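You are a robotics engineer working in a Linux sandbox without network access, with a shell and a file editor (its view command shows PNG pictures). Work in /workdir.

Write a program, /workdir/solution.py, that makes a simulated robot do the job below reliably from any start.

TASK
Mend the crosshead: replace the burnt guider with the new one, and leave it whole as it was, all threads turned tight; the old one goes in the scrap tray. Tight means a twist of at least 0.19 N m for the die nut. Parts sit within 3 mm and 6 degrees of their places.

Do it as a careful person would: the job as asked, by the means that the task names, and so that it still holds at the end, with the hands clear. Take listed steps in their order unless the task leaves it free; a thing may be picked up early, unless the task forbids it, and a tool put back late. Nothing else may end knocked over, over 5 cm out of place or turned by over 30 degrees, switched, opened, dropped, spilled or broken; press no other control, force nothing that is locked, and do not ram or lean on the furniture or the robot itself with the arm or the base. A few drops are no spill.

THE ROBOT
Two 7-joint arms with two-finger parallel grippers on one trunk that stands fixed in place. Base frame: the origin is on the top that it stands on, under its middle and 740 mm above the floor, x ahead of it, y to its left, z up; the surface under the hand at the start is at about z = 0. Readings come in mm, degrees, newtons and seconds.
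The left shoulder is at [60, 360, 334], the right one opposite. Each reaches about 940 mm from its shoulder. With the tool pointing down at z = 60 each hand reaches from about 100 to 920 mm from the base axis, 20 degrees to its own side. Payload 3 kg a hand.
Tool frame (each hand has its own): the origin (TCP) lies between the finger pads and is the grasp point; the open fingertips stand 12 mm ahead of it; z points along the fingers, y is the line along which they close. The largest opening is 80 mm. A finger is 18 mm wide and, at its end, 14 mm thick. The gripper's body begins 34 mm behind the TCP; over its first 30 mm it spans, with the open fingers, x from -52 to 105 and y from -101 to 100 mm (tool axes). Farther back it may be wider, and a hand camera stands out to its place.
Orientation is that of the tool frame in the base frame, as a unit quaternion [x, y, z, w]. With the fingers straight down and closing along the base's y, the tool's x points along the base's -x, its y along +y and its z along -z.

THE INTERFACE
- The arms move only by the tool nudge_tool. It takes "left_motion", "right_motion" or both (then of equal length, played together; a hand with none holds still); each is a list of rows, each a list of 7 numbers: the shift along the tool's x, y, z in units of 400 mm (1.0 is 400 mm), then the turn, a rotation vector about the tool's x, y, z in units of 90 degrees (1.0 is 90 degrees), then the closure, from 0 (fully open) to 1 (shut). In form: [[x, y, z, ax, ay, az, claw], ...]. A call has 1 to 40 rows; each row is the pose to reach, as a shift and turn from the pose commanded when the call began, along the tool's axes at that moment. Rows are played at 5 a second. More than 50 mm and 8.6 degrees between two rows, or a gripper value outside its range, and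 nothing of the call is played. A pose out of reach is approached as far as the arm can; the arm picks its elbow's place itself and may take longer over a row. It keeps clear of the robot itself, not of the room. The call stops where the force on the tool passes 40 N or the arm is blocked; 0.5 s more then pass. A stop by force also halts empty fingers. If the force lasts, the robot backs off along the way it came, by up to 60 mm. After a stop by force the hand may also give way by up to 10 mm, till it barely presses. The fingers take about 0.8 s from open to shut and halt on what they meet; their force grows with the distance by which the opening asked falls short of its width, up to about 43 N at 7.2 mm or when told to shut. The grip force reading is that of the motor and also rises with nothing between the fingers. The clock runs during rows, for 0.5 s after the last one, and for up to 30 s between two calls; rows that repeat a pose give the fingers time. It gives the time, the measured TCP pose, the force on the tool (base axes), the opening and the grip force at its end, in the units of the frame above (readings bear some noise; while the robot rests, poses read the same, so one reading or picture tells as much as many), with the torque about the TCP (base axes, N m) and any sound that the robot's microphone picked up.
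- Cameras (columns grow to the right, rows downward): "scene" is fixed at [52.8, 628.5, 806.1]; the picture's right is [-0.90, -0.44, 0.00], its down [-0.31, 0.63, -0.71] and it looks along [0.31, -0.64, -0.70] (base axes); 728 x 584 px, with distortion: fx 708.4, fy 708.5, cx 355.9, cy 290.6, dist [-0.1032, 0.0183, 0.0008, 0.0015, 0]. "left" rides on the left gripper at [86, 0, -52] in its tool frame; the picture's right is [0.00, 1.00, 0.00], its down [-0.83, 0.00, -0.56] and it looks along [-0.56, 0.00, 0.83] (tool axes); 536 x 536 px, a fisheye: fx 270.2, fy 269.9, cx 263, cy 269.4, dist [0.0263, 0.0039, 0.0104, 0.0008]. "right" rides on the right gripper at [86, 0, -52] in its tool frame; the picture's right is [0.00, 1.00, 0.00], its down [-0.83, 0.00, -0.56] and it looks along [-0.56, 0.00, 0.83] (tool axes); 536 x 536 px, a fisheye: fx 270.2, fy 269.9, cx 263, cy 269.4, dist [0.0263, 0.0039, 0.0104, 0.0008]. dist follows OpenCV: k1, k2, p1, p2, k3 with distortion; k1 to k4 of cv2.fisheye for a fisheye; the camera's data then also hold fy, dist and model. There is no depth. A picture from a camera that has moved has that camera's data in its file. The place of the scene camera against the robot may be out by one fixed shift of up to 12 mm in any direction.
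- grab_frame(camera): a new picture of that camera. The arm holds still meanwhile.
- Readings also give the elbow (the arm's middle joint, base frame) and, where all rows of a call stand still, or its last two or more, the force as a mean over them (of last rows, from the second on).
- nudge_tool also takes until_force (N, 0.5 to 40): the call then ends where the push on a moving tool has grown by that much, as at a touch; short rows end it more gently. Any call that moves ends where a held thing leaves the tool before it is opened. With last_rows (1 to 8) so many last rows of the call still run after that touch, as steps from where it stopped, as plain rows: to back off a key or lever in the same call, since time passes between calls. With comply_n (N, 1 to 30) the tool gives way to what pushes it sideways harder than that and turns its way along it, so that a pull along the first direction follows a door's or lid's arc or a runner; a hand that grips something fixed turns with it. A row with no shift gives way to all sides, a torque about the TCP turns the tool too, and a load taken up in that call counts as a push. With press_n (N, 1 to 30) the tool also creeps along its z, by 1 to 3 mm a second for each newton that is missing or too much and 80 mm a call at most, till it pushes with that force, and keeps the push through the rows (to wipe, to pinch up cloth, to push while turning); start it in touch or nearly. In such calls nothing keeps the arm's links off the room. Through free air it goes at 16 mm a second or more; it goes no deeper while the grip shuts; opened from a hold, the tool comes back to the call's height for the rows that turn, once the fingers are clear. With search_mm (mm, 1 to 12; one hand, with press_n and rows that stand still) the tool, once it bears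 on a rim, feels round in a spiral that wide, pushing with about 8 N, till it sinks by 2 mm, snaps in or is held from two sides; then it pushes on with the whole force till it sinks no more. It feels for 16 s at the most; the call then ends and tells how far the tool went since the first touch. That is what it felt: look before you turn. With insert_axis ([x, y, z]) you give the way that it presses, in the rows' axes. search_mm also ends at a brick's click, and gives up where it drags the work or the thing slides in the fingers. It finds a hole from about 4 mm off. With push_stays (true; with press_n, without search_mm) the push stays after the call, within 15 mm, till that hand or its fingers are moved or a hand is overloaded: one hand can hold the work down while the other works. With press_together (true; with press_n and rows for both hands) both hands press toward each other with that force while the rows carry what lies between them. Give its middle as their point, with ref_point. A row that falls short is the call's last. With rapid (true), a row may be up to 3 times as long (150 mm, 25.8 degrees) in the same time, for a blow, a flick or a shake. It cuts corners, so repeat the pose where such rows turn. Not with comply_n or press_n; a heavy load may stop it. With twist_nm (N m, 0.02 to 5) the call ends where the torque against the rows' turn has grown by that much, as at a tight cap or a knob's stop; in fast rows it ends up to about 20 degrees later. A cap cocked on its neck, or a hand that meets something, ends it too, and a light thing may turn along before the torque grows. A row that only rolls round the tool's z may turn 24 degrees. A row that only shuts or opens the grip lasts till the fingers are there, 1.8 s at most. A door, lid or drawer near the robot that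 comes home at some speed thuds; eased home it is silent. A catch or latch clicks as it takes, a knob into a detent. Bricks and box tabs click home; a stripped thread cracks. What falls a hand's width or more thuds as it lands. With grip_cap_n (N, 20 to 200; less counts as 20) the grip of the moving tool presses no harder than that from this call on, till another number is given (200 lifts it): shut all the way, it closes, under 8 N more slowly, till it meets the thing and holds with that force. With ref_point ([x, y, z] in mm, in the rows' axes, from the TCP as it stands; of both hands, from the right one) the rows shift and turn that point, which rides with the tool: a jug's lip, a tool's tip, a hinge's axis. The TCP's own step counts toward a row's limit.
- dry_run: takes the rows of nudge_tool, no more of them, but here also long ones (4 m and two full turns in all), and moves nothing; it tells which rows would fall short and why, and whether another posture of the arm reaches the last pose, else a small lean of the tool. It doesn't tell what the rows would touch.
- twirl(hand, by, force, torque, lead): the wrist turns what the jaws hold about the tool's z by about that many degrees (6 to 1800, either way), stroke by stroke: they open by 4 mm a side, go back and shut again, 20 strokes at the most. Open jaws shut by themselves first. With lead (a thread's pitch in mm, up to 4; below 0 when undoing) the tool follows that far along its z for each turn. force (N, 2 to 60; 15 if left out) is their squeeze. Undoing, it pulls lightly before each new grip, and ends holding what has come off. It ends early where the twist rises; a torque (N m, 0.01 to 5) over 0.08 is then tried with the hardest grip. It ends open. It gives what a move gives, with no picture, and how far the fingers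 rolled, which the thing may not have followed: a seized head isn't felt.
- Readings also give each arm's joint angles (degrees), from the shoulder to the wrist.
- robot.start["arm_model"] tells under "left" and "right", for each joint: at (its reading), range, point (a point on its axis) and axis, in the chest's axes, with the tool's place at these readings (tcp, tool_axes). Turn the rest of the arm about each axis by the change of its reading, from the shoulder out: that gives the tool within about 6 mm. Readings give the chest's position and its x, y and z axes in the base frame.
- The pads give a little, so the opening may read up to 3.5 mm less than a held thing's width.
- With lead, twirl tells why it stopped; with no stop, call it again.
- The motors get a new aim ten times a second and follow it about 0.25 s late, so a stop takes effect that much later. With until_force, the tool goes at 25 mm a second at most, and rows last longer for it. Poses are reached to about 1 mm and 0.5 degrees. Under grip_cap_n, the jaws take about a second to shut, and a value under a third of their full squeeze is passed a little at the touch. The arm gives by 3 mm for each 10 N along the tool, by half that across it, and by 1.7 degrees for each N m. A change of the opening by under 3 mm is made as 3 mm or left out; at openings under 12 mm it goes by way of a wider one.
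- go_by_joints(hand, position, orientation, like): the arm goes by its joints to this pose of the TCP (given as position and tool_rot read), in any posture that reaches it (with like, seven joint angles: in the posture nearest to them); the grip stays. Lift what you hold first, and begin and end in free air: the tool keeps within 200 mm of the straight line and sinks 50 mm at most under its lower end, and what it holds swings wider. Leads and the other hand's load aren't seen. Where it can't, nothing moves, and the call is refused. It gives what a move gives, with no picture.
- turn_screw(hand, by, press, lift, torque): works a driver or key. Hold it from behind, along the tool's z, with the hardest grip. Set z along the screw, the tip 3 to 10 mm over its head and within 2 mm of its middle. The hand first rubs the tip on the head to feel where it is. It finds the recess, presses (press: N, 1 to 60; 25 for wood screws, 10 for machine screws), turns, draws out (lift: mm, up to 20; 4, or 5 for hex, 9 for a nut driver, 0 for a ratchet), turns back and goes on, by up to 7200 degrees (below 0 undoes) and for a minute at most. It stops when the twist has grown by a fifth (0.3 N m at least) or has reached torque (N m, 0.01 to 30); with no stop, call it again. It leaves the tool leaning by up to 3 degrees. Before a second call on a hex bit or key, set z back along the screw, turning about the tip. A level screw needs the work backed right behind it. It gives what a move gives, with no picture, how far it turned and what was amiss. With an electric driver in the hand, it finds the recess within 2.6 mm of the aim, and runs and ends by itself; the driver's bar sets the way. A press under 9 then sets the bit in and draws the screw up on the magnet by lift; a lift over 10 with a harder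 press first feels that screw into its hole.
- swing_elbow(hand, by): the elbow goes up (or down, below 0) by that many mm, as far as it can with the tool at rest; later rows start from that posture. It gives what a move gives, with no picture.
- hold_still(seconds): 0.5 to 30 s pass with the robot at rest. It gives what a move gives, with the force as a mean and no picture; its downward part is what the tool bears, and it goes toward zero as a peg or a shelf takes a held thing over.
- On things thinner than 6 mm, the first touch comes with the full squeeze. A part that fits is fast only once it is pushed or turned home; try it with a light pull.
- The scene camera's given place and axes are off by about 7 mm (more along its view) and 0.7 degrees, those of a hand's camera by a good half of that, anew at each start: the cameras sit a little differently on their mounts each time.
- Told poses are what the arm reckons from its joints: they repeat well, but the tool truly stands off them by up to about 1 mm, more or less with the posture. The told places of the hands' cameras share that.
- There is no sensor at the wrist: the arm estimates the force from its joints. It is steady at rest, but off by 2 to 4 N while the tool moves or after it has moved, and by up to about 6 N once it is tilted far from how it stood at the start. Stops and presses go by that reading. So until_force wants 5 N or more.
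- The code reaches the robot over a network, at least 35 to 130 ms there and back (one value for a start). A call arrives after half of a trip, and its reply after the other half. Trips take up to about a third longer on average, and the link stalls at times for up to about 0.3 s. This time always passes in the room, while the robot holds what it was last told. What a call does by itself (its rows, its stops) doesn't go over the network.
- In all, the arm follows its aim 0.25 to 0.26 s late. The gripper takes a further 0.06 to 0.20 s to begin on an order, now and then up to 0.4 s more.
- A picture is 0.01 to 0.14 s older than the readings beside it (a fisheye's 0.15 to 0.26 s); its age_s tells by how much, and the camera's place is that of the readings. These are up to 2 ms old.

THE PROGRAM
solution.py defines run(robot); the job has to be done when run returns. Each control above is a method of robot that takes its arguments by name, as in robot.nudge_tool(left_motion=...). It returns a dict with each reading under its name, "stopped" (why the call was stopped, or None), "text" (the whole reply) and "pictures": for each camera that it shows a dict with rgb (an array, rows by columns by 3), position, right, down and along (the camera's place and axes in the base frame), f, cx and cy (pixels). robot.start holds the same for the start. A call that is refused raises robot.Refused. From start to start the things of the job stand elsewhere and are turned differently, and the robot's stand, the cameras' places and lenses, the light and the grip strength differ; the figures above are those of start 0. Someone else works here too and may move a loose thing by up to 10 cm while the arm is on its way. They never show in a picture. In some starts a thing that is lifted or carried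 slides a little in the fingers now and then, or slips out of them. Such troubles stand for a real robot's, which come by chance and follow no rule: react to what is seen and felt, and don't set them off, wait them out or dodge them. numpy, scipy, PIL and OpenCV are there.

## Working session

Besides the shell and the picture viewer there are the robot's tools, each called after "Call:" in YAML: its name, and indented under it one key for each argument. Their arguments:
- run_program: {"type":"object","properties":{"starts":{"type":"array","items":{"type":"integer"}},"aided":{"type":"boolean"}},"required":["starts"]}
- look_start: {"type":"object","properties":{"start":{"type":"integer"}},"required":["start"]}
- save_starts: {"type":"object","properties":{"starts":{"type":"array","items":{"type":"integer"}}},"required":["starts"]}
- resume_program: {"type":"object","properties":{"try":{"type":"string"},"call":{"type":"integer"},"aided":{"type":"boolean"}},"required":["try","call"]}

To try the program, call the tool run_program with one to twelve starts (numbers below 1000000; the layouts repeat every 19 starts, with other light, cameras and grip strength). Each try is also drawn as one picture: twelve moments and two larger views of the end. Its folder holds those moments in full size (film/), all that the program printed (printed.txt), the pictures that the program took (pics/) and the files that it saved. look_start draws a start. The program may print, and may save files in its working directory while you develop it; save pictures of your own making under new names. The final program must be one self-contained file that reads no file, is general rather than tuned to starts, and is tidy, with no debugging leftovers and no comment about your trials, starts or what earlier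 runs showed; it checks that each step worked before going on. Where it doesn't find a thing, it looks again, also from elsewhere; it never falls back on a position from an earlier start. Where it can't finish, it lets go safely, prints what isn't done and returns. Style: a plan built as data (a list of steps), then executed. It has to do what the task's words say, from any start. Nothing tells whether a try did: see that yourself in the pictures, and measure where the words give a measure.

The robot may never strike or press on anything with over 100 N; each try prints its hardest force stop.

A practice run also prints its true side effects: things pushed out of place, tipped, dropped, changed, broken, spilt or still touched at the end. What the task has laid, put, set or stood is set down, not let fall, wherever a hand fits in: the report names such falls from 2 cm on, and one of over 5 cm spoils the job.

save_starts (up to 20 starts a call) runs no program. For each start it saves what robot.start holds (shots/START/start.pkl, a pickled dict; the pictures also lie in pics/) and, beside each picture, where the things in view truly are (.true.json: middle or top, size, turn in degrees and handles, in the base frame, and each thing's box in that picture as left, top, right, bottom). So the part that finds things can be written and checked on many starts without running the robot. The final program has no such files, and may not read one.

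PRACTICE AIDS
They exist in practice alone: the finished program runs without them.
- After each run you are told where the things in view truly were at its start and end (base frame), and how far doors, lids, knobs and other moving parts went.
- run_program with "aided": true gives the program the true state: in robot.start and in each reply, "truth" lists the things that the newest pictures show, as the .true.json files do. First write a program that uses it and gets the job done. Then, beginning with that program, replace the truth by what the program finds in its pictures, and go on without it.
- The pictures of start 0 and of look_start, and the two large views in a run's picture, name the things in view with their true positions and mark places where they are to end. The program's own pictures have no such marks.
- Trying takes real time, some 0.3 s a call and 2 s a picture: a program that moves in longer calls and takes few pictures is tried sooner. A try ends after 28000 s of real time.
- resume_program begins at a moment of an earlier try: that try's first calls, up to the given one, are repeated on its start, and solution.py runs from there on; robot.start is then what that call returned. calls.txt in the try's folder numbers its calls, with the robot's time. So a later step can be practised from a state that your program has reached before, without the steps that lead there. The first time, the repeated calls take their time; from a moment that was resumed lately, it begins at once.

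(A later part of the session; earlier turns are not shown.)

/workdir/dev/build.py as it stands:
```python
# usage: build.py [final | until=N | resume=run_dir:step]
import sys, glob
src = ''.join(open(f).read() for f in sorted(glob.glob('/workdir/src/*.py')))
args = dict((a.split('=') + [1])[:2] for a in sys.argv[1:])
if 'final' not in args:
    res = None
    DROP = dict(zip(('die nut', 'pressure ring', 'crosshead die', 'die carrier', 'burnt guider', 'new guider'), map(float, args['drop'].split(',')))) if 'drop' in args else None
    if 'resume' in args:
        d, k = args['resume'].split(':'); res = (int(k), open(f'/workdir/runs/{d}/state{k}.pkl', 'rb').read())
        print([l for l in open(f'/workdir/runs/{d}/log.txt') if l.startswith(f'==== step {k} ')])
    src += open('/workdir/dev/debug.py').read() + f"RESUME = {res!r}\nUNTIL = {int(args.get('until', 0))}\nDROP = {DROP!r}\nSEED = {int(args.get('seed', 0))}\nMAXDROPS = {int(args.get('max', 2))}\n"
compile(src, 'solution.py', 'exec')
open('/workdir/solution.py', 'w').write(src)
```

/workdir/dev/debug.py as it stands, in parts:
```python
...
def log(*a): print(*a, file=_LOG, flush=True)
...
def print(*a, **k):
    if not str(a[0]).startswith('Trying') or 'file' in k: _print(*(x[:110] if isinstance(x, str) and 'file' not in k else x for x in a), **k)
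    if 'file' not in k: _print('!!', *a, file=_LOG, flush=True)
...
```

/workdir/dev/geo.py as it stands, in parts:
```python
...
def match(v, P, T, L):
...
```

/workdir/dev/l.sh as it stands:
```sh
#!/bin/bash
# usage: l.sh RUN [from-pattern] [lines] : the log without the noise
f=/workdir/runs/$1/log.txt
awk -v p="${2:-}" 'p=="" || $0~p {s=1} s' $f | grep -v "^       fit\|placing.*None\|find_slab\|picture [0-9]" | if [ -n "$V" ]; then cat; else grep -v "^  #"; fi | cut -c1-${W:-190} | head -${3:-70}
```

```bash
cd /workdir && for s in 395 414 433 478; do echo == $s; grep "tray now" runs/044_start$s/log.txt; V=1 W=210 dev/l.sh 044_start$s "==== step 6" 60 | tail -n +12 | grep -v "fit_load\|n1 \|n2 "; done
```

```text
== 395
tray now P([ 279.1 -248.4    0. ] y-90 p0.0)
      T burnt guider [255, 0, 123] y-90 t0
    placing  P([ 279.1 -248.4   30.6] y0 p20.0) -> P([ 281.4 -247.8   37.1] y15 p20.0)
  #135 r t272.3 n17  p[282.7, -248.0, 141.6] y15 p20.0 F[-1.0, 1.6, -1.3] Mz0.06 w17.2 f29.8 q[34, -19, -10, 169, 0, 49, 10]  
      T burnt guider [280, -249, 134] y179 t20
      T burnt guider [276, -248, 135] y179 t20
  #138 r t277.8 n5 {'until_force': 7} p[279.9, -248.0, 60.7] y15 p19.7 F[-2.2, 2.1, -0.9] Mz0.18 w17.2 f30.3 q[36, 0, -10, 169, 7, 29, 4]  
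      T burnt guider [277, -249, 53] y179 t20
  #139 r t280.0 n8 {'until_force': 7} p[279.4, -247.3, 40.5] y15 p20.1 F[-1.1, 0.6, 0.1] Mz0.06 w17.2 f30.2 q[36, 6, -9, 168, 13, 25, 0]  
      T burnt guider [276, -248, 33] y179 t20
  #140 r t282.2 n8 {'until_force': 7} p[280.2, -247.7, 36.8] y15 p20.1 F[-1.3, 0.6, -0.2] Mz0.05 w17.2 f30.1 q[36, 7, -8, 168, 12, 25, 0] stopped in row 8 (right hand): the force on the tool changed by as much 
      T burnt guider [277, -249, 29] y179 t20
      T burnt guider [290, -244, 13] y106 t90
  #142 r t284.7 n4  p[279.8, -247.7, 95.0] y15 p20.1 F[-1.0, 1.1, -0.6] Mz0.08 w31.0 f0.0 q[35, -8, -10, 170, 2, 38, 7]  
    near burnt guider P([ 269.6 -250.5    5.5] y15 p20.0) -> P([ 273.9 -247.7    5.5] y16 p20.0) 0.66
!! The crosshead is mended.
!! cpu 43 calls 143 pics 18
== 414
tray now P([ 278.7 -249.9    0. ] y-90 p0.0)
      T burnt guider [254, 0, 124] y-90 t0
    placing  P([ 278.7 -249.9   30.6] y0 p20.0) -> P([ 281.  -249.3   37.1] y15 p20.0)
  #135 r t249.7 n17  p[282.6, -249.7, 141.4] y15 p19.8 F[-0.4, 1.2, 0.5] Mz0.11 w16.9 f29.9 q[35, -19, -12, 169, -1, 49, 10]  
      T burnt guider [280, -250, 134] y179 t20
      T burnt guider [277, -249, 134] y179 t20
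  #138 r t254.9 n5 {'until_force': 7} p[279.3, -249.2, 61.3] y15 p20.0 F[0.5, 0.1, 1.2] Mz0.08 w16.9 f30.3 q[38, 0, -12, 169, 7, 29, 3]  
      T burnt guider [277, -250, 54] y179 t20
  #139 r t257.3 n9 {'until_force': 7} p[279.8, -248.2, 40.1] y15 p20.0 F[0.8, 0.8, 0.0] Mz0.13 w16.9 f30.2 q[38, 6, -10, 168, 12, 25, 0]  
      T burnt guider [277, -249, 33] y179 t20
  #140 r t259.2 n7 {'until_force': 7} p[280.7, -248.4, 36.6] y15 p19.9 F[1.3, 0.6, 1.4] Mz0.01 w16.9 f30.0 q[38, 7, -10, 168, 13, 24, 0] stopped in row 7 (right hand): the force on the tool changed by as much a
      T burnt guider [278, -249, 29] y179 t21
      T burnt guider [291, -244, 13] y106 t90
  #142 r t261.6 n4  p[280.0, -248.6, 95.1] y15 p19.8 F[0.0, 0.3, 0.6] Mz-0.1 w31.0 f0.1 q[37, -8, -12, 170, 2, 37, 7]  
    near burnt guider P([ 270.1 -251.2    5.5] y15 p20.0) -> P([ 272.5 -249.8    5.5] y17 p20.0) 0.66
!! The crosshead is mended.
!! cpu 32 calls 143 pics 18
== 433
tray now P([ 281.1 -250.6    0. ] y-89 p0.0)
      T burnt guider [255, 0, 124] y-90 t1
    placing  P([ 281.1 -250.6   30.6] y0 p20.0) -> P([ 283.4 -250.    37.1] y15 p20.0)
  #135 r t261.8 n17  p[284.1, -249.9, 142.2] y15 p19.9 F[3.4, 1.7, -1.0] Mz0.09 w16.8 f43.4 q[37, -19, -14, 169, -2, 49, 10]  
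      T burnt guider [282, -250, 135] y180 t20
      T burnt guider [279, -248, 134] y179 t20
  #138 r t267.1 n5 {'until_force': 7} p[279.9, -247.8, 61.7] y15 p19.9 F[0.3, 1.0, -2.6] Mz0.01 w16.8 f43.3 q[40, 0, -14, 169, 7, 30, 3]  
      T burnt guider [278, -248, 54] y179 t20
  #139 r t269.5 n9 {'until_force': 7} p[279.2, -246.8, 39.9] y15 p20.0 F[2.1, 1.4, -2.2] Mz0.1 w16.8 f42.5 q[40, 6, -12, 168, 13, 25, 0]  
      T burnt guider [277, -247, 33] y179 t20
  #140 r t271.5 n7 {'until_force': 7} p[280.3, -247.7, 36.4] y15 p20.0 F[4.7, 2.1, -0.2] Mz0.09 w16.8 f42.8 q[40, 7, -12, 168, 14, 24, -1] stopped in row 7 (right hand): the force on the tool changed by as much
      T burnt guider [278, -248, 29] y179 t20
      T burnt guider [294, -242, 13] y106 t90
  #142 r t273.9 n4  p[280.1, -248.3, 95.5] y15 p19.9 F[3.7, 1.5, 0.4] Mz0.03 w30.8 f0.0 q[38, -8, -14, 170, 1, 37, 8]  
    near burnt guider P([ 269.7 -250.5    5.5] y15 p20.0) -> P([ 274.8 -247.1    5.5] y13 p20.0) 0.66
!! The crosshead is mended.
!! cpu 41 calls 143 pics 18
== 478
tray now P([ 280.2 -196.5    0. ] y81 p0.0)
      T burnt guider [256, 50, 124] y-90 t1
    placing  P([ 295.  -198.8   29. ] y0 p0.0) -> P([ 295.  -198.8   36. ] y0 p0.0)
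   dry runs short: 1
  #138 r t269.9 n19  p[295.5, -198.6, 142.0] y0 p0.1 F[-1.6, -1.5, 2.0] Mz0.09 w17.2 f25.1 q[-3, -30, 52, 173, 45, 34, 4]  
      T burnt guider [295, -199, 134] y165 t1
      T burnt guider [292, -199, 135] y165 t1
  #141 r t276.3 n5 {'until_force': 7} p[292.4, -198.1, 59.8] y-0 p-0.0 F[-1.6, -1.5, 1.5] Mz0.16 w17.2 f24.8 q[-42, -40, 103, 166, 87, 38, -21]  
      T burnt guider [292, -199, 52] y165 t1
  #142 r t278.6 n8 {'until_force': 7} p[292.5, -198.5, 39.2] y-0 p-0.0 F[-2.5, -1.3, 3.0] Mz0.06 w17.2 f24.9 q[-48, -42, 111, 164, 93, 38, -25]  
      T burnt guider [292, -199, 32] y165 t1
  #143 r t280.5 n8 {'until_force': 7} p[292.8, -198.4, 36.2] y-0 p-0.1 F[-1.7, -0.7, 2.7] Mz0.12 w17.2 f25.1 q[-49, -42, 112, 164, 94, 38, -25] stopped in row 6 (right hand): the force on the tool changed by as
      T burnt guider [292, -199, 29] y165 t1
  #145 r t282.9 n4  p[291.5, -198.7, 92.9] y-0 p-0.1 F[-1.4, -0.6, 0.2] Mz0.13 w31.2 f0.1 q[-30, -39, 89, 169, 77, 40, -14]  
    near burnt guider P([ 293.4 -198.1    4. ] y-0 p0.0) -> P([ 291.9 -197.1    4. ] y-0 p0.0) 0.76
!! The crosshead is mended.
!! cpu 41 calls 146 pics 18
```

```bash
cd /workdir && python dev/build.py drop=0.15,0.15,0.15,0.2,0.25,0.4 seed=11 max=2 && cat dev/sum.py | head -30
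```

```text
# usage: sum.py prefix  : short account of each run
import sys, glob, re
for d in sorted(sum((glob.glob(f'/workdir/runs/{a}*') for a in sys.argv[1:]), [])):
    L = open(d + '/log.txt').read().split('\n')
    print(d.split('/')[-1], f"L{int(d.split('start')[-1]) % 19}", 'searches', sum('search_mm' in l for l in L), '|', ' | '.join(l[3:110].replace('Trying again: ', '') for l in L if l.startswith('!!')))
```

Call:
run_program:
  starts: [571,573,574,576,578,579,581,583,585,586,587,588]
  aided: true

```text
start 571: the program ran to its end; ended at 649 s after 376 calls; force stops 0; side effects: none; picture: runs/045_start571/film.png
truly, at the start (base frame, mm): new guider middle [302.0, 85.0, 9.0], turned -82.0 degrees; crosshead die middle [205.0, 150.0, 130.0], turned -90.0 degrees; pressure ring middle [205.0, 150.0, 139.0], turned -90.0 degrees; die nut middle [205.0, 150.0, 115.0], turned -90.0 degrees; scrap top [284.0, -112.0, 4.0], turned -93.0 degrees; leaflet middle [459.0, 51.0, 133.0], turned -88.0 degrees
truly, at the end (base frame, mm): new guider middle [205.0, 150.0, 99.0], turned -117.0 degrees; crosshead die middle [206.0, 149.0, 130.0], turned -88.0 degrees; pressure ring middle [206.0, 149.0, 139.0], turned -90.0 degrees; die nut middle [205.0, 150.0, 115.0], turned -98.0 degrees; burnt guider middle [284.0, -113.0, 29.0], turned -60.0 degrees; scrap top [284.0, -112.0, 4.0], turned -93.0 degrees; leaflet middle [459.0, 51.0, 133.0], turned -88.0 degrees; scrap tray middle [284.0, -112.0, 18.0], turned -93.0 degrees
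The crosshead is mended.
cpu 89 calls 376 pics 49

start 573: the program ran to its end; ended at 567 s after 322 calls; force stops 0; side effects: none; picture: runs/045_start573/film.png
truly, at the start (base frame, mm): crosshead die middle [255.0, 50.0, 130.0], turned -90.0 degrees; pressure ring middle [255.0, 50.0, 139.0], turned -90.0 degrees; die nut middle [255.0, 50.0, 115.0], turned -90.0 degrees; scrap top [311.0, -203.0, 4.0], turned 82.0 degrees; leaflet middle [552.0, 125.0, 133.0], turned -83.0 degrees; scrap tray middle [311.0, -203.0, 18.0], turned 82.0 degrees
truly, at the end (base frame, mm): crosshead die middle [255.0, 49.0, 130.0], turned 1.0 degrees; pressure ring middle [255.0, 49.0, 139.0], turned -90.0 degrees; die nut middle [255.0, 50.0, 115.0], turned -104.0 degrees; burnt guider middle [312.0, -204.0, 29.0], turned -59.0 degrees; scrap top [311.0, -203.0, 4.0], turned 82.0 degrees; leaflet middle [552.0, 125.0, 133.0], turned -83.0 degrees; scrap tray middle [311.0, -203.0, 18.0], turned 82.0 degrees
The crosshead is mended.
cpu 92 calls 322 pics 39

start 574: the program ran to its end; ended at 573 s after 314 calls; force stops 0; side effects: none; picture: runs/045_start574/film.png
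truly, at the start (base frame, mm): new guider middle [329.0, -267.0, 25.0], turned -64.0 degrees; crosshead die middle [305.0, 0.0, 130.0], turned -90.0 degrees; pressure ring middle [305.0, 0.0, 139.0], turned -90.0 degrees; die nut middle [305.0, 0.0, 115.0], turned -90.0 degrees; scrap top [369.0, -164.0, 4.0], turned -172.0 degrees; leaflet middle [584.0, -3.0, 133.0], turned -86.0 degrees; scrap tray middle [369.0, -164.0, 18.0], turned -172.0 degrees
truly, at the end (base frame, mm): new guider middle [305.0, 0.0, 99.0], turned 116.0 degrees; crosshead die middle [305.0, 0.0, 130.0], turned -90.0 degrees; pressure ring middle [305.0, 0.0, 139.0], turned -90.0 degrees; die nut middle [305.0, 0.0, 115.0], turned -97.0 degrees; burnt guider middle [367.0, -165.0, 29.0], turned -119.0 degrees; scrap top [369.0, -164.0, 4.0], turned -172.0 degrees; scrap tray middle [369.0, -164.0, 18.0], turned -172.0 degrees; leaflet middle [584.0, -3.0, 133.0], turned -86.0 degrees
The crosshead is mended.
cpu 71 calls 314 pics 38

start 576: the program ran to its end; ended at 537 s after 302 calls; force stops 0; side effects: none; picture: runs/045_start576/film.png
truly, at the start (base frame, mm): new guider middle [270.0, -140.0, 25.0], turned 21.0 degrees; crosshead die middle [255.0, 100.0, 130.0], turned -90.0 degrees; pressure ring middle [255.0, 100.0, 139.0], turned -90.0 degrees; die nut middle [255.0, 100.0, 115.0], turned -90.0 degrees; scrap top [358.0, -43.0, 4.0], turned -158.0 degrees; leaflet middle [591.0, 107.0, 133.0], turned -87.0 degrees
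truly, at the end (base frame, mm): new guider middle [255.0, 100.0, 99.0], turned -23.0 degrees; crosshead die middle [255.0, 101.0, 130.0], turned -90.0 degrees; pressure ring middle [255.0, 101.0, 139.0], turned -90.0 degrees; die nut middle [255.0, 100.0, 115.0], turned -107.0 degrees; burnt guider middle [357.0, -43.0, 29.0], turned -120.0 degrees; scrap top [358.0, -43.0, 4.0], turned -158.0 degrees; scrap tray middle [358.0, -43.0, 18.0], turned -158.0 degrees; leaflet middle [591.0, 107.0, 133.0], turned -87.0 degrees
The crosshead is mended.
cpu 102 calls 302 pics 39

start 578: the program ran to its end; ended at 685 s after 395 calls; force stops 0; side effects: none; picture: runs/045_start578/film.png
truly, at the start (base frame, mm): new guider middle [358.0, -66.0, 25.0], turned -134.0 degrees; crosshead die middle [305.0, 50.0, 130.0], turned -90.0 degrees; pressure ring middle [305.0, 50.0, 139.0], turned -90.0 degrees; die nut middle [305.0, 50.0, 115.0], turned -90.0 degrees; scrap top [349.0, -205.0, 4.0], turned -89.0 degrees; leaflet middle [620.0, 38.0, 133.0], turned -78.0 degrees; scrap tray middle [349.0, -205.0, 18.0], turned -89.0 degrees
truly, at the end (base frame, mm): new guider middle [305.0, 50.0, 99.0], turned -88.0 degrees; crosshead die middle [305.0, 49.0, 130.0], turned -88.0 degrees; pressure ring middle [306.0, 49.0, 139.0], turned -89.0 degrees; die nut middle [305.0, 50.0, 115.0], turned -80.0 degrees; burnt guider middle [349.0, -186.0, 13.0], turned 4.0 degrees; scrap top [349.0, -205.0, 4.0], turned -89.0 degrees; leaflet middle [620.0, 38.0, 133.0], turned -78.0 degrees; scrap tray middle [349.0, -205.0, 18.0], turned -89.0 degrees
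The crosshead is mended.
cpu 101 calls 395 pics 55

start 579: the program ran to its end; ended at 553 s after 323 calls; force stops 0; side effects: none; picture: runs/045_start579/film.png
truly, at the start (base frame, mm): new guider middle [343.0, 72.0, 25.0], turned -161.0 degrees; crosshead die middle [255.0, 200.0, 130.0], turned -90.0 degrees; pressure ring middle [255.0, 200.0, 139.0], turned -90.0 degrees; die nut middle [255.0, 200.0, 115.0], turned -90.0 degrees; scrap top [89.0, 122.0, 4.0], turned 12.0 degrees; leaflet middle [545.0, 186.0, 133.0], turned -107.0 degrees
truly, at the end (base frame, mm): new guider middle [255.0, 200.0, 99.0], turned -161.0 degrees; crosshead die middle [256.0, 200.0, 130.0], turned 106.0 degrees; pressure ring middle [256.0, 199.0, 139.0], turned -90.0 degrees; die nut middle [255.0, 200.0, 115.0], turned -93.0 degrees; burnt guider middle [88.0, 122.0, 29.0], turned -120.0 degrees; scrap top [89.0, 122.0, 4.0], turned 12.0 degrees; scrap tray middle [89.0, 122.0, 18.0], turned 12.0 degrees; leaflet middle [545.0, 186.0, 133.0], turned -107.0 degrees
The crosshead is mended.
cpu 81 calls 323 pics 40

start 581: the program ran to its end; ended at 476 s after 287 calls; force stops 0; side effects: none; picture: runs/045_start581/film.png
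truly, at the start (base frame, mm): new guider middle [359.0, -11.0, 9.0], turned 1.0 degrees; crosshead die middle [305.0, 100.0, 130.0], turned -90.0 degrees; pressure ring middle [305.0, 100.0, 139.0], turned -90.0 degrees; die nut middle [305.0, 100.0, 115.0], turned -90.0 degrees; scrap top [172.0, -68.0, 4.0], turned -85.0 degrees; leaflet middle [629.0, 16.0, 133.0], turned -93.0 degrees
truly, at the end (base frame, mm): new guider middle [305.0, 100.0, 99.0], turned 44.0 degrees; crosshead die middle [306.0, 99.0, 130.0], turned -89.0 degrees; pressure ring middle [306.0, 99.0, 139.0], turned -90.0 degrees; die nut middle [305.0, 100.0, 115.0], turned -100.0 degrees; burnt guider middle [174.0, -69.0, 29.0], turned -45.0 degrees; scrap top [172.0, -68.0, 4.0], turned -85.0 degrees; scrap tray middle [172.0, -68.0, 18.0], turned -85.0 degrees; leaflet middle [629.0, 16.0, 133.0], turned -93.0 degrees
The crosshead is mended.
cpu 40 calls 287 pics 34

start 583: the program ran to its end; ended at 597 s after 329 calls; force stops 0; side effects: none; picture: runs/045_start583/film.png
truly, at the start (base frame, mm): new guider middle [151.0, -37.0, 25.0], turned 126.0 degrees; crosshead die middle [255.0, 50.0, 130.0], turned -90.0 degrees; pressure ring middle [255.0, 50.0, 139.0], turned -90.0 degrees; die nut middle [255.0, 50.0, 115.0], turned -90.0 degrees; scrap top [321.0, -98.0, 4.0], turned -173.0 degrees; leaflet middle [579.0, 65.0, 133.0], turned -94.0 degrees; scrap tray middle [321.0, -98.0, 18.0], turned -173.0 degrees
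truly, at the end (base frame, mm): new guider middle [255.0, 50.0, 99.0], turned -147.0 degrees; crosshead die middle [255.0, 49.0, 130.0], turned -90.0 degrees; pressure ring middle [255.0, 48.0, 139.0], turned 92.0 degrees; die nut middle [255.0, 50.0, 115.0], turned -103.0 degrees; burnt guider middle [321.0, -94.0, 29.0], turned -103.0 degrees; scrap top [321.0, -98.0, 4.0], turned -173.0 degrees; scrap tray middle [321.0, -98.0, 18.0], turned -173.0 degrees; leaflet middle [579.0, 65.0, 133.0], turned -94.0 degrees
The crosshead is mended.
cpu 119 calls 329 pics 44

start 585: the program ran to its end; ended at 639 s after 358 calls; force stops 0; side effects: none; picture: runs/045_start585/film.png
truly, at the start (base frame, mm): die nut middle [255.0, 0.0, 115.0], turned -90.0 degrees; scrap top [322.0, -249.0, 4.0], turned -89.0 degrees; leaflet middle [560.0, -79.0, 133.0], turned -100.0 degrees; scrap tray middle [322.0, -249.0, 18.0], turned -89.0 degrees
truly, at the end (base frame, mm): crosshead die middle [255.0, 0.0, 130.0], turned 9.0 degrees; pressure ring middle [256.0, 0.0, 139.0], turned -90.0 degrees; die nut middle [255.0, 0.0, 115.0], turned -98.0 degrees; burnt guider middle [322.0, -250.0, 29.0], turned -165.0 degrees; scrap top [322.0, -249.0, 4.0], turned -89.0 degrees; leaflet middle [560.0, -79.0, 133.0], turned -100.0 degrees; scrap tray middle [322.0, -249.0, 18.0], turned -89.0 degrees
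The crosshead is mended.
cpu 113 calls 358 pics 42

start 586: the program ran to its end; ended at 528 s after 332 calls; force stops 0; side effects: none; picture: runs/045_start586/film.png
truly, at the start (base frame, mm): new guider middle [99.0, -186.0, 25.0], turned 130.0 degrees; crosshead die middle [255.0, 50.0, 130.0], turned -90.0 degrees; pressure ring middle [255.0, 50.0, 139.0], turned -90.0 degrees; die nut middle [255.0, 50.0, 115.0], turned -90.0 degrees; scrap top [287.0, -119.0, 4.0], turned 108.0 degrees; leaflet middle [516.0, 142.0, 133.0], turned -98.0 degrees; scrap tray middle [287.0, -119.0, 18.0], turned 108.0 degrees
truly, at the end (base frame, mm): crosshead die middle [255.0, 50.0, 130.0], turned -84.0 degrees; pressure ring middle [256.0, 50.0, 139.0], turned -89.0 degrees; die nut middle [255.0, 50.0, 115.0], turned -105.0 degrees; burnt guider middle [291.0, -117.0, 29.0], turned -149.0 degrees; scrap top [287.0, -119.0, 4.0], turned 108.0 degrees; scrap tray middle [287.0, -119.0, 18.0], turned 108.0 degrees; leaflet middle [516.0, 142.0, 133.0], turned -98.0 degrees
The crosshead is mended.
cpu 74 calls 332 pics 39

start 587: the program ran to its end; ended at 933 s after 398 calls; force stops 0; side effects: xh ring on the floor; picture: runs/045_start587/film.png
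truly, at the start (base frame, mm): new guider middle [201.0, 114.0, 25.0], turned -10.0 degrees; crosshead die middle [255.0, 200.0, 130.0], turned -90.0 degrees; pressure ring middle [255.0, 200.0, 139.0], turned -90.0 degrees; die nut middle [255.0, 200.0, 115.0], turned -90.0 degrees; scrap top [307.0, 7.0, 4.0], turned -3.0 degrees; leaflet middle [568.0, 260.0, 133.0], turned -94.0 degrees; scrap tray middle [307.0, 7.0, 18.0], turned -3.0 degrees
truly, at the end (base frame, mm): new guider middle [255.0, 200.0, 99.0], turned 7.0 degrees; die carrier middle [255.0, 200.0, 103.0], turned -81.0 degrees; crosshead die middle [255.0, 199.0, 130.0], turned -86.0 degrees; pressure ring middle [393.0, 1724.0, -721.0], turned 94.0 degrees; die nut middle [386.0, 125.0, 36.0], turned -108.0 degrees; burnt guider middle [309.0, 7.0, 29.0], turned -106.0 degrees; scrap top [307.0, 7.0, 4.0], turned -3.0 degrees; scrap tray middle [307.0, 7.0, 18.0], turned -3.0 degrees
Stopped: the hand met something on its way down to the pressure ring. Not done: fit the pressure ring; put on 
cpu 371 calls 398 pics 77

start 588: the program ran to its end; ended at 447 s after 277 calls; force stops 0; side effects: none; picture: runs/045_start588/film.png
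truly, at the start (base frame, mm): new guider middle [174.0, -41.0, 25.0], turned 30.0 degrees; crosshead die middle [305.0, 100.0, 130.0], turned -90.0 degrees; pressure ring middle [305.0, 100.0, 139.0], turned -90.0 degrees; die nut middle [305.0, 100.0, 115.0], turned -90.0 degrees; scrap top [397.0, -158.0, 4.0], turned -102.0 degrees; leaflet middle [494.0, 157.0, 133.0], turned -83.0 degrees; scrap tray middle [397.0, -158.0, 18.0], turned -102.0 degrees
truly, at the end (base frame, mm): new guider middle [305.0, 100.0, 99.0], turned 15.0 degrees; crosshead die middle [305.0, 99.0, 130.0], turned -60.0 degrees; pressure ring middle [305.0, 99.0, 139.0], turned -89.0 degrees; die nut middle [305.0, 100.0, 115.0], turned -99.0 degrees; burnt guider middle [397.0, -158.0, 29.0], turned -120.0 degrees; scrap top [397.0, -158.0, 4.0], turned -102.0 degrees; leaflet middle [494.0, 157.0, 133.0], turned -83.0 degrees; scrap tray middle [397.0, -158.0, 18.0], turned -102.0 degrees
The crosshead is mended.
cpu 42 calls 277 pics 33
```

```bash
cd /workdir && python dev/sum.py 045 | cut -c1-420; echo; V=1 W=200 dev/l.sh 045_start587 "FORCED DROP pressure" 400 | grep -v "^  #.*n[0-9]*  p" | head -90
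```

```text
045_start571 L1 searches 1 | FORCED DROP die carrier row 1 in ['park'] | the die carrier has slipped from the fingers. | FORCED DROP new guider row 15 in ['insert', 'travel'] | the new guider has slipped from the fingers. | the new guider cannot be brought to its seat as it is held. | the new guider cannot be brought to its seat as it is held. | The crosshead is mended. | cpu 89 calls 376 pics 49
045_start573 L3 searches 1 | the fingers have not closed on the part. | the crosshead die is not where it was. | The crosshead is mended. | cpu 92 calls 322 pics 39
045_start574 L4 searches 1 | FORCED DROP die carrier row 4 in ['take'] | the die carrier has slipped from the fingers. | The crosshead is mended. | cpu 71 calls 314 pics 38
045_start576 L6 searches 0 | FORCED DROP die nut row 22 in ['park', 'travel'] | the die nut has slipped from the fingers. | FORCED DROP die carrier row 9 in ['park', 'travel'] | the die carrier has slipped from the fingers. | The crosshead is mended. | cpu 102 calls 302 pics 39
045_start578 L8 searches 1 | FORCED DROP burnt guider row 4 in ['travel'] | the burnt guider has slipped from the fingers. | the burnt guider is not seen in the scrap tray. | FORCED DROP new guider row 5 in ['insert'] | the new guider does not sit in its place. | the new guider does not sit in the fingers as it should. | the new guider cannot be brought to its seat as it is held. | The crosshead is mended. | cpu 101 
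045_start579 L9 searches 0 | FORCED DROP die carrier row 4 in ['take'] | the die carrier has slipped from the fingers. | FORCED DROP new guider row 2 in ['insert', 'travel'] | the new guider has slipped from the fingers. | The crosshead is mended. | cpu 81 calls 323 pics 40
045_start581 L11 searches 1 | FORCED DROP die carrier row 5 in ['park'] | FORCED DROP new guider row 1 in ['insert'] | the new guider has slipped from the fingers. | The crosshead is mended. | cpu 40 calls 287 pics 34
045_start583 L13 searches 1 | FORCED DROP die carrier row 3 in ['park'] | FORCED DROP new guider row 4 in ['insert', 'travel'] | the new guider has slipped from the fingers. | the pressure ring has slipped from the fingers. | The crosshead is mended. | cpu 119 calls 329 pics 44
045_start585 L15 searches 2 | FORCED DROP die nut row 20 in ['park', 'travel'] | the die nut has slipped from the fingers. | the arm falls short of its aim. | FORCED DROP new guider row 8 in ['insert'] | the crosshead die has slipped from the fingers. | The crosshead is mended. | cpu 113 calls 358 pics 42
045_start586 L16 searches 1 | FORCED DROP crosshead die row 23 in ['park', 'travel'] | the crosshead die has slipped from the fingers. | FORCED DROP die carrier row 2 in ['take'] | the die carrier has slipped from the fingers. | The crosshead is mended. | cpu 74 calls 332 pics 39
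045_start587 L17 searches 3 | FORCED DROP burnt guider row 6 in [] | FORCED DROP pressure ring row 17 in ['insert', 'travel'] | the pressure ring has slipped from the fingers. | the pressure ring is not where it was. | the pressure ring cannot be gripped where it seems to be. | the pressure ring is not where it was. | the pressure ring cannot be gripped where it seems to be. | the pressure ring cannot be gripped wher
045_start588 L18 searches 0 | FORCED DROP new guider row 3 in ['insert'] | The crosshead is mended. | cpu 42 calls 277 pics 33

!! FORCED DROP pressure ring row 17 in ['insert', 'travel']
      T pressure ring [449, 955, -623] y-87 t91
!! Trying again: the pressure ring has slipped from the fingers.
>> recover  the pressure ring has slipped from the fingers
>> unload 
      T pressure ring [430, 1260, -667] y93 t91
      T pressure ring [416, 1439, -721] y-86 t90
      T pressure ring [407, 1549, -721] y-86 t90
>> retrieve  pressure ring
      T pressure ring [407, 1554, -721] y-86 t90
      T pressure ring [398, 1663, -721] y-86 t90
      T pressure ring [398, 1667, -721] y-86 t90
    sight_head   -> P([255.  199.7   0. ] y-0 p0.0)
    height_on_head  pressure ring  -> None
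>> search  pressure ring [254.2 200.1 194.9]
      T pressure ring [397, 1680, -721] y-86 t90
      T pressure ring [393, 1724, -721] y94 t90
  #222 r t389.4 n0 UNWIND p[299.8, -80.3, 420.5] y94 p-0.3 F[0.0, 1.8, 0.4] Mz0.06 w80.0 f0.1 q[25, -37, 19, 138, 12, 77, -56]  
    anywhere pressure ring -> P([229.2  -1.7  25.3] y357 p108.7) 0.50
>> take  pressure ring
    choose_grasp  pressure ring P([229.2  -1.7  25.3] y357 p108.7) -> G(P([236.2  -2.1  30.3] y177 p-15.0) o66 held P([-5.5  0.  -7.4] y0 p86.3))
    near pressure ring P([229.2  -1.7  25.3] y357 p108.7) -> P([231.8  -4.1  25.3] y361 p108.7) 0.18
!! Trying again: the pressure ring is not where it was.
>> recover  the pressure ring is not where it was
>> retrieve  pressure ring
>> search  pressure ring [229.2  -1.7  25.3]
    anywhere pressure ring -> P([229.4 -13.4  26.3] y358 p105.8) 0.54
>> take  pressure ring
    choose_grasp  pressure ring P([229.4 -13.4  26.3] y358 p105.8) -> None
>> make_room  pressure ring
    choose_grasp  pressure ring P([229.4 -13.4  26.3] y358 p105.8) -> None
    choose_grasp  pressure ring P([229.4 -13.4  26.3] y358 p105.8) -> None
!! Trying again: the pressure ring cannot be gripped where it seems to be.
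>> recover  the pressure ring cannot be gripped where it seems to be
>> retrieve  pressure ring
>> search  pressure ring [229.4 -13.4  26.3]
    anywhere pressure ring -> P([230.  -12.8  27.9] y358 p105.1) 0.55
>> take  pressure ring
    choose_grasp  pressure ring P([230.  -12.8  27.9] y358 p105.1) -> G(P([235.3 -13.   33.5] y178 p0.0) o66 held P([-5.3  0.  -8.4] y0 p74.9))
    near pressure ring P([230.  -12.8  27.9] y358 p105.1) -> P([229.5 -14.7  27.9] y356 p105.1) 0.31
!! Trying again: the pressure ring is not where it was.
>> recover  the pressure ring is not where it was
>> retrieve  pressure ring
>> search  pressure ring [230.  -12.8  27.9]
    anywhere pressure ring -> P([230.2  -3.4  26.5] y357 p104.3) 0.55
>> take  pressure ring
    choose_grasp  pressure ring P([230.2  -3.4  26.5] y357 p104.3) -> None
>> make_room  pressure ring
    choose_grasp  pressure ring P([230.2  -3.4  26.5] y357 p104.3) -> None
    choose_grasp  pressure ring P([230.2  -3.4  26.5] y357 p104.3) -> None
!! Trying again: the pressure ring cannot be gripped where it seems to be.
>> recover  the pressure ring cannot be gripped where it seems to be
>> retrieve  pressure ring
>> search  pressure ring [230.2  -3.4  26.5]
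    anywhere pressure ring -> P([239.6 -11.8  22.9] y539 p73.3) 0.55
>> take  pressure ring
    choose_grasp  pressure ring P([239.6 -11.8  22.9] y539 p73.3) -> None
>> make_room  pressure ring
    choose_grasp  pressure ring P([239.6 -11.8  22.9] y539 p73.3) -> None
    choose_grasp  pressure ring P([239.6 -11.8  22.9] y539 p73.3) -> None
!! Trying again: the pressure ring cannot be gripped where it seems to be.
>> recover  the pressure ring cannot be gripped where it seems to be
>> retrieve  pressure ring
>> search  pressure ring [239.6 -11.8  22.9]
    anywhere pressure ring -> P([228.9   4.6  23.5] y359 p108.2) 0.49
>> take  pressure ring
    choose_grasp  pressure ring P([228.9   4.6  23.5] y359 p108.2) -> G(P([231.2   4.6  28.1] y-1 p-25.0) o45 held P([  4.   -0.  -10.8] y0 p-46.8))
    near pressure ring P([228.9   4.6  23.5] y359 p108.2) -> P([230.6   5.9  23.5] y358 p108.2) 0.08
!! Trying again: the pressure ring is not where it was.
>> recover  the pressure ring is not where it was
>> retrieve  pressure ring
>> search  pressure ring [228.9   4.6  23.5]
    anywhere pressure ring -> P([230.4 -10.1  29. ] y717 p104.7) 0.54
>> take  pressure ring
    choose_grasp  pressure ring P([230.4 -10.1  29. ] y717 p104.7) -> G(P([235.7 -10.3  34.6] y-3 p0.0) o66 held P([ 5.3 -0.  -8.4] y0 p-75.3))
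    near pressure ring P([230.4 -10.1  29. ] y717 p104.7) -> P([231.7 -13.4  29. ] y719 p104.7) 0.08
!! Trying again: the pressure ring is not where it was.
>> recover  the pressure ring is not where it was
>> retrieve  pressure ring
>> search  pressure ring [230.4 -10.1  29. ]
    anywhere pressure ring -> P([228.8 -14.6  21.7] y-2 p105.4) 0.56
>> take  pressure ring
    choose_grasp  pressure ring P([228.8 -14.6  21.7] y-2 p105.4) -> None
>> make_room  pressure ring
    choose_grasp  pressure ring P([228.8 -14.6  21.7] y-2 p105.4) -> None
    choose_grasp  pressure ring P([228.8 -14.6  21.7] y-2 p105.4) -> None
!! Trying again: the pressure ring cannot be gripped where it seems to be.
>> recover  the pressure ring cannot be gripped where it seems to be
>> retrieve  pressure ring
>> search  pressure ring [228.8 -14.6  21.7]
```

```bash
cd /workdir && sed -n 140,303p src/c_bench.py
```

```text
        """Every third pixel of the patches that the known things do not account for."""
        square = np.ones((5, 5), np.uint8)
        patches = cv2.dilate(cv2.erode((~self.foreign(view)).astype(np.uint8), square), square, iterations=2)
        seeds = 3 * np.argwhere(patches[::3, ::3])[:, ::-1]
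        points = view.on_level(seeds, 0)
        keep = (abs(points[:, :2] - WORK_MIDDLE) < WORK_EXTENT).all(1) & ~view.blind(points)
        for solid in self.solids:
            if not solid.plain:
                keep[keep] = ~solid.covers(view.eye, points[keep], 2)
        return seeds[keep]

    def guesses(self, view):
        """Resting poses of the part, each with the share of its outline that meets an edge of the picture."""
        shape, edge_maps, all_seeds = self.part.shape, view.edge_maps(self.SECTORS), self.seeds(view)
        inverted = [(0, 180)] if shape.flat_top and not self.part.reversible else []
        attitudes = [(0, 0), *inverted, *((yaw, 90) for yaw in range(0, 360, 12))]
        cells = all_seeds // 45 @ [1, 100]
        for cell in np.unique(cells):
            seeds = all_seeds[cells == cell]
            for yaw, pitch in attitudes if len(seeds) > 3 else ():
                height = shape.radius if pitch == 90 else shape.height / 2
                height += self.bench.ground(view.on_level(seeds.mean(0), height))
                middles = view.on_level(seeds, height)
                pose = self.part.posed(middles.mean(0), yaw, pitch)
                points, tangents = (column[::3] for column in shape.edges(pose.to_own(view.eye)))
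                points, shifts = pose.to_base(points), middles - middles.mean(0)
                across, down = (view.project(points + tangents @ pose.axes.T) - view.project(points)).T
                sectors = np.round(np.arctan2(-across, down) / np.pi * self.SECTORS).astype(int) % self.SECTORS
                scores = view.read(edge_maps, points + shifts[:, None])[:, np.arange(len(points)), sectors].mean(1)
                yield pose.shifted(shifts[scores.argmax()]), scores.max()

    def mistaken(self, view, pose, inside):
        """Whether the picture shows a lookalike: the new guider for the burnt one, or the nut the other way round."""
        def shade(radius, z):
            points = pose.to_base(circle(radius, z, 48)[0])
            upper = points[:, 2] > points[:, 2].mean() + radius / 2
            return view.read(view.image, points[upper] if pose.lies else points).mean()

        def groove(z):
            beside = z + (NUT.shape.height / 2 - z) / 10
            return min(shade(NUT.shape.radius, z + by) for by in (-1, 0, 1)) / shade(NUT.shape.radius, beside)

        if self.part is NUT and pose.lies:
            return groove(NUT.shape.height - NUT_GROOVE) < 0.95 * groove(NUT_GROOVE)
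        if self.part is NUT and pose.axis[2] > 0:
            return shade(17, NUT.shape.height) < 0.5 * shade(23, NUT.shape.height)
        return self.part is BURNT and view.colours['brass'][inside].mean() > 0.6

    def fill(self, view, pose):
        """The share of the part's silhouette that has a colour which the part may have."""
        corners = cv2.convexHull(view.project(pose.to_base(self.part.shape.hull)).astype(np.float32))
        inside = cv2.fillConvexPoly(np.zeros(view.size[::-1], np.uint8), np.round(corners).astype(np.int32), 1) > 0
        if not inside.any() or self.mistaken(view, pose, inside):
            return 0.0
        return 1 - self.foreign(view)[inside].mean()

    def rate(self, view, pose):
        """How clearly one picture shows the part in this pose."""
        shape = self.part.shape
        outline = pose.to_base(shape.edges(pose.to_own(view.eye))[0])
        shown = 1 - np.mean(view.blind(outline) | self.hidden(view, outline))
        fit = fit_shape([view], shape, lambda values: pose.shifted([*values, 0]), (0.7, 0.7), self.hidden, (2, 1.5))
        return fit.match * min(shown / 0.6, 1) * min(self.fill(view, pose) / 0.6, 1)

    def rated(self, pose):
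        return pose, np.mean(sorted(self.rate(view, pose) for view in self.views)[-3:])

    def refine(self, guess):
        shape = self.part.shape
        return self.rated(settle(self.views, shape, guess, self.hidden, shape.height / 2, guess.pitch % 180).pose)

    def propped(self, guess):
        """Like refine, for a part that leans on something, at any height and slant."""
        def place(values):
            return part.posed(part.middle(guess) + values[:3], guess.yaw + values[3], guess.pitch + values[4])

        part = self.part
        pose = fit_shape(self.views, part.shape, place, (5, 5, 6, 10 if guess.lies else 40, 12), self.hidden,
                         (12, 10, 8, 6, 4, 3, 2, 1.5)).pose
        hull = pose.to_base(part.shape.hull)
        on_bench = hull[:, 2].min() > -4 and min(solid.distance(hull).min() for solid in self.solids) < 12
        sunk = self.bench.over_head(pose.at) and part.middle(pose)[2] < part.middle(self.bench.seat(part))[2] - 2
        return self.rated(pose) if on_bench and not sunk else (pose, 0.0)

    def slanted(self, pose):
        """First guesses for a part that is propped up about here."""
        middle = self.part.middle(pose)
        if pose.lies:
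            return [self.part.posed(middle + UP * 3 + along * pose.axis, pose.yaw, 90 + slant)
                    for along, slant in grid((-4, 4), (-18, 18))]
        return [self.part.posed(middle + UP * 4, yaw, pose.pitch + 15) for yaw in range(0, 360, 90)]

    def near(self, guess):
        """The part about where it is expected, unless it clearly lies the other way round."""
        found, *swapped = map(self.refine, self.part.both_ways(guess))
        return next((other for other in swapped if other[1] > found[1] + 0.06), found)

    def anywhere(self):
        """The part at rest on the bench, unless it clearly leans on something there or on the crosshead."""
        part = self.part
        rough = [pose for pose, _ in best_first(entry for view in self.views for entry in self.guesses(view))]
        lying = [way for pose in rough if pose.lies for way in part.both_ways(pose)]
        resting = best_first(map(self.refine, [pose for pose in rough if not pose.lies][:6] + lying[:20]))
        if resting and resting[0][1] > 0.72:
            return resting[0]
        places = []
        for pose, _ in resting:
            if not any(pose.lies == other.lies and np.linalg.norm(pose.at - other.at) < 8 for other in places):
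                places += part.both_ways(pose)
        guesses = [guess for pose in places[:4] for guess in self.slanted(pose)]
        guesses += [Pose(self.bench.seat(part).at + UP * rise, yaw, slant)
                    for rise, slant in ((3, 15), (11, 15), (11, 35)) for yaw in range(0, 360, 60)]
        propped = [(pose, score - 0.06) for pose, score in map(self.propped, guesses)]
        return best_first(resting + propped)[0]


def find_slab(views, slab, colour, hidden, former, **where):
    """The pose of the tray or the holder and how sure that is, from 0 to 1."""
    def bounds_colour(view, pose):
        outline, margin = slab.edges(pose.to_own(view.eye))[0], np.append(5 / slab.half, 0)
        within, beyond = (view.read(view.colours[colour], pose.to_base(outline + side * outline * margin))
                          for side in (-1, 1))
        return np.mean(within & ~beyond)

    rough, likeness = find_patch(views, colour, 0.7 * slab.top, 2 * slab.half, **where)
    guesses = [rough, replace(rough, yaw=rough.yaw + 90)]
    if former and np.linalg.norm(former.at - rough.at) < 30:
        guesses.append(former)
    fit = max((settle(views, slab, guess, hidden, spread=10) for guess in guesses),
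              key=lambda fit: fit.match * sum(bounds_colour(view, fit.pose) for view in views))
    return fit.pose, np.sqrt(likeness * fit.match)


def fit_head(views, guess, mount):
    """Fit the whole crosshead together with a correction of the camera's mount, from several first guesses."""
    def place(values):
        return Pose(guess.at + [*values[:2], 0], guess.yaw + values[2])

    spread = (8, 8, 3, 3, 3, 3, 0.5, 0.5, 0.5)
    fits = [fit_shape(views, WHOLE_HEAD, place, spread, reaches=(12, 10, 8, 6, 4, 3, 2, 1.5), mount=mount,
                      start=[x, y] + [0] * 7) for x, y in ((0, 0), (5, 5), (-5, 5), (5, -5), (-5, -5))]
    best = max(fits, key=lambda fit: fit.match)
    return best, mount + best.values[-6:]


def fit_load(view, part, held, firm):
    """Fit a part in the fingers: at the height where it was gripped if firm, else slid or swung in any way."""
    pivot, (radii, heights) = held.to_own(np.zeros(3)), part.shape.corners.T
    widest = heights[radii > part.shape.radius - 0.5]

    def place(values):
        swung = Pose(np.zeros(3), 0, held.pitch + values[3])
        return swung.shifted(values[:3] - swung.to_base(pivot))

    def between_pads(fit):
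        axis = place(fit.values).to_base(np.outer(np.linspace(widest.min(), widest.max(), 20), UP))
        return (abs(axis + UP) < [10, 10, 12]).all(1).any()

    starts = [np.zeros(4)] if firm else grid([0], [0], (7, 0, -7, -14, -21, -28), (0, -18, 18))
    spread = (2, 0.4, 0.15, 0.15 + abs(held.pitch) / 30) if firm else (4, 0.4, 12, 10)
    best = max((fit_shape([view], part.shape, lambda values: view.hand.carrying(place(values)), spread,
                          reaches=(10, 7, 5, 3, 2, 1.5), start=start) for start in starts),
               key=lambda fit: fit.match * between_pads(fit))
    return replace(best, pose=place(best.values))
```

```bash
cd /workdir && python - <<'E'
import glob,re,numpy as np
rows=[]
for f in sorted(glob.glob('runs/03[4-7]*/log.txt')+glob.glob('runs/04[2-5]*/log.txt')):
    truth={}
    insearch=False
    for l in open(f):
        if l.startswith('      T'):
            for m in re.finditer(r'([a-z][a-z ]+) \[([-\d, ]+)\] y',l): truth[m[1].strip()]=np.array(list(map(int,m[2].split(','))))
        if l.startswith('>> search'): insearch=True
        elif l.startswith('>>') or l.startswith('===='): insearch=False
        m=re.match(r'\s+anywhere (.*) -> P\(\[(.*)\] y(.*) p(.*)\) ([\d.]+)',l)
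        if m and insearch:
            at=np.array(list(map(float,m[2].split())))
            t=truth.get(m[1])
            d=np.linalg.norm((at-t)[:2]) if t is not None else -1
            rows.append((float(m[5]),m[1],round(d),f.split('/')[1]))
good=[r for r in rows if 0<=r[2]<42]; bad=[r for r in rows if r[2]>=42]
print(len(good),np.percentile([r[0] for r in good],[0,5,10,25,50,75]))
print('low true',sorted(good)[:14])
print('false',sorted(bad)[::-1][:40])
E
```

```text
111 [0.35  0.405 0.43  0.5   0.65  0.74 ]
low true [(0.35, 'new guider', 7, '037_start207'), (0.38, 'new guider', 2, '037_start207'), (0.39, 'new guider', 4, '037_start207'), (0.39, 'new guider', 5, '037_start207'), (0.4, 'new guider', 2, '037_start207'), (0.4, 'new guider', 15, '037_start207'), (0.41, 'new guider', 9, '037_start207'), (0.41, 'new guider', 11, '037_start207'), (0.42, 'new guider', 2, '037_start207'), (0.42, 'new guider', 8, '037_start207'), (0.42, 'new guider', 19, '037_start207'), (0.43, 'new guider', 3, '037_start207'), (0.44, 'new guider', 19, '037_start207'), (0.44, 'new guider', 24, '037_start207')]
false [(0.56, 'pressure ring', 1746, '045_start587'), (0.56, 'pressure ring', 1728, '045_start587'), (0.55, 'pressure ring', 1744, '045_start587'), (0.55, 'pressure ring', 1743, '045_start587'), (0.55, 'pressure ring', 1740, '045_start587'), (0.55, 'pressure ring', 1735, '045_start587'), (0.54, 'pressure ring', 1745, '045_start587'), (0.54, 'pressure ring', 1742, '045_start587'), (0.51, 'pressure ring', 1718, '045_start587'), (0.5, 'pressure ring', 1733, '045_start587'), (0.49, 'pressure ring', 1727, '045_start587'), (0.42, 'crosshead die', 334, '036_start191'), (0.42, 'crosshead die', 169, '036_start191'), (0.37, 'crosshead die', 333, '036_start191'), (0.36, 'crosshead die', 211, '036_start191'),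 (0.35, 'crosshead die', 336, '036_start191'), (0.31, 'crosshead die', 160, '036_start191'), (0.26, 'crosshead die', 256, '036_start191')]
```

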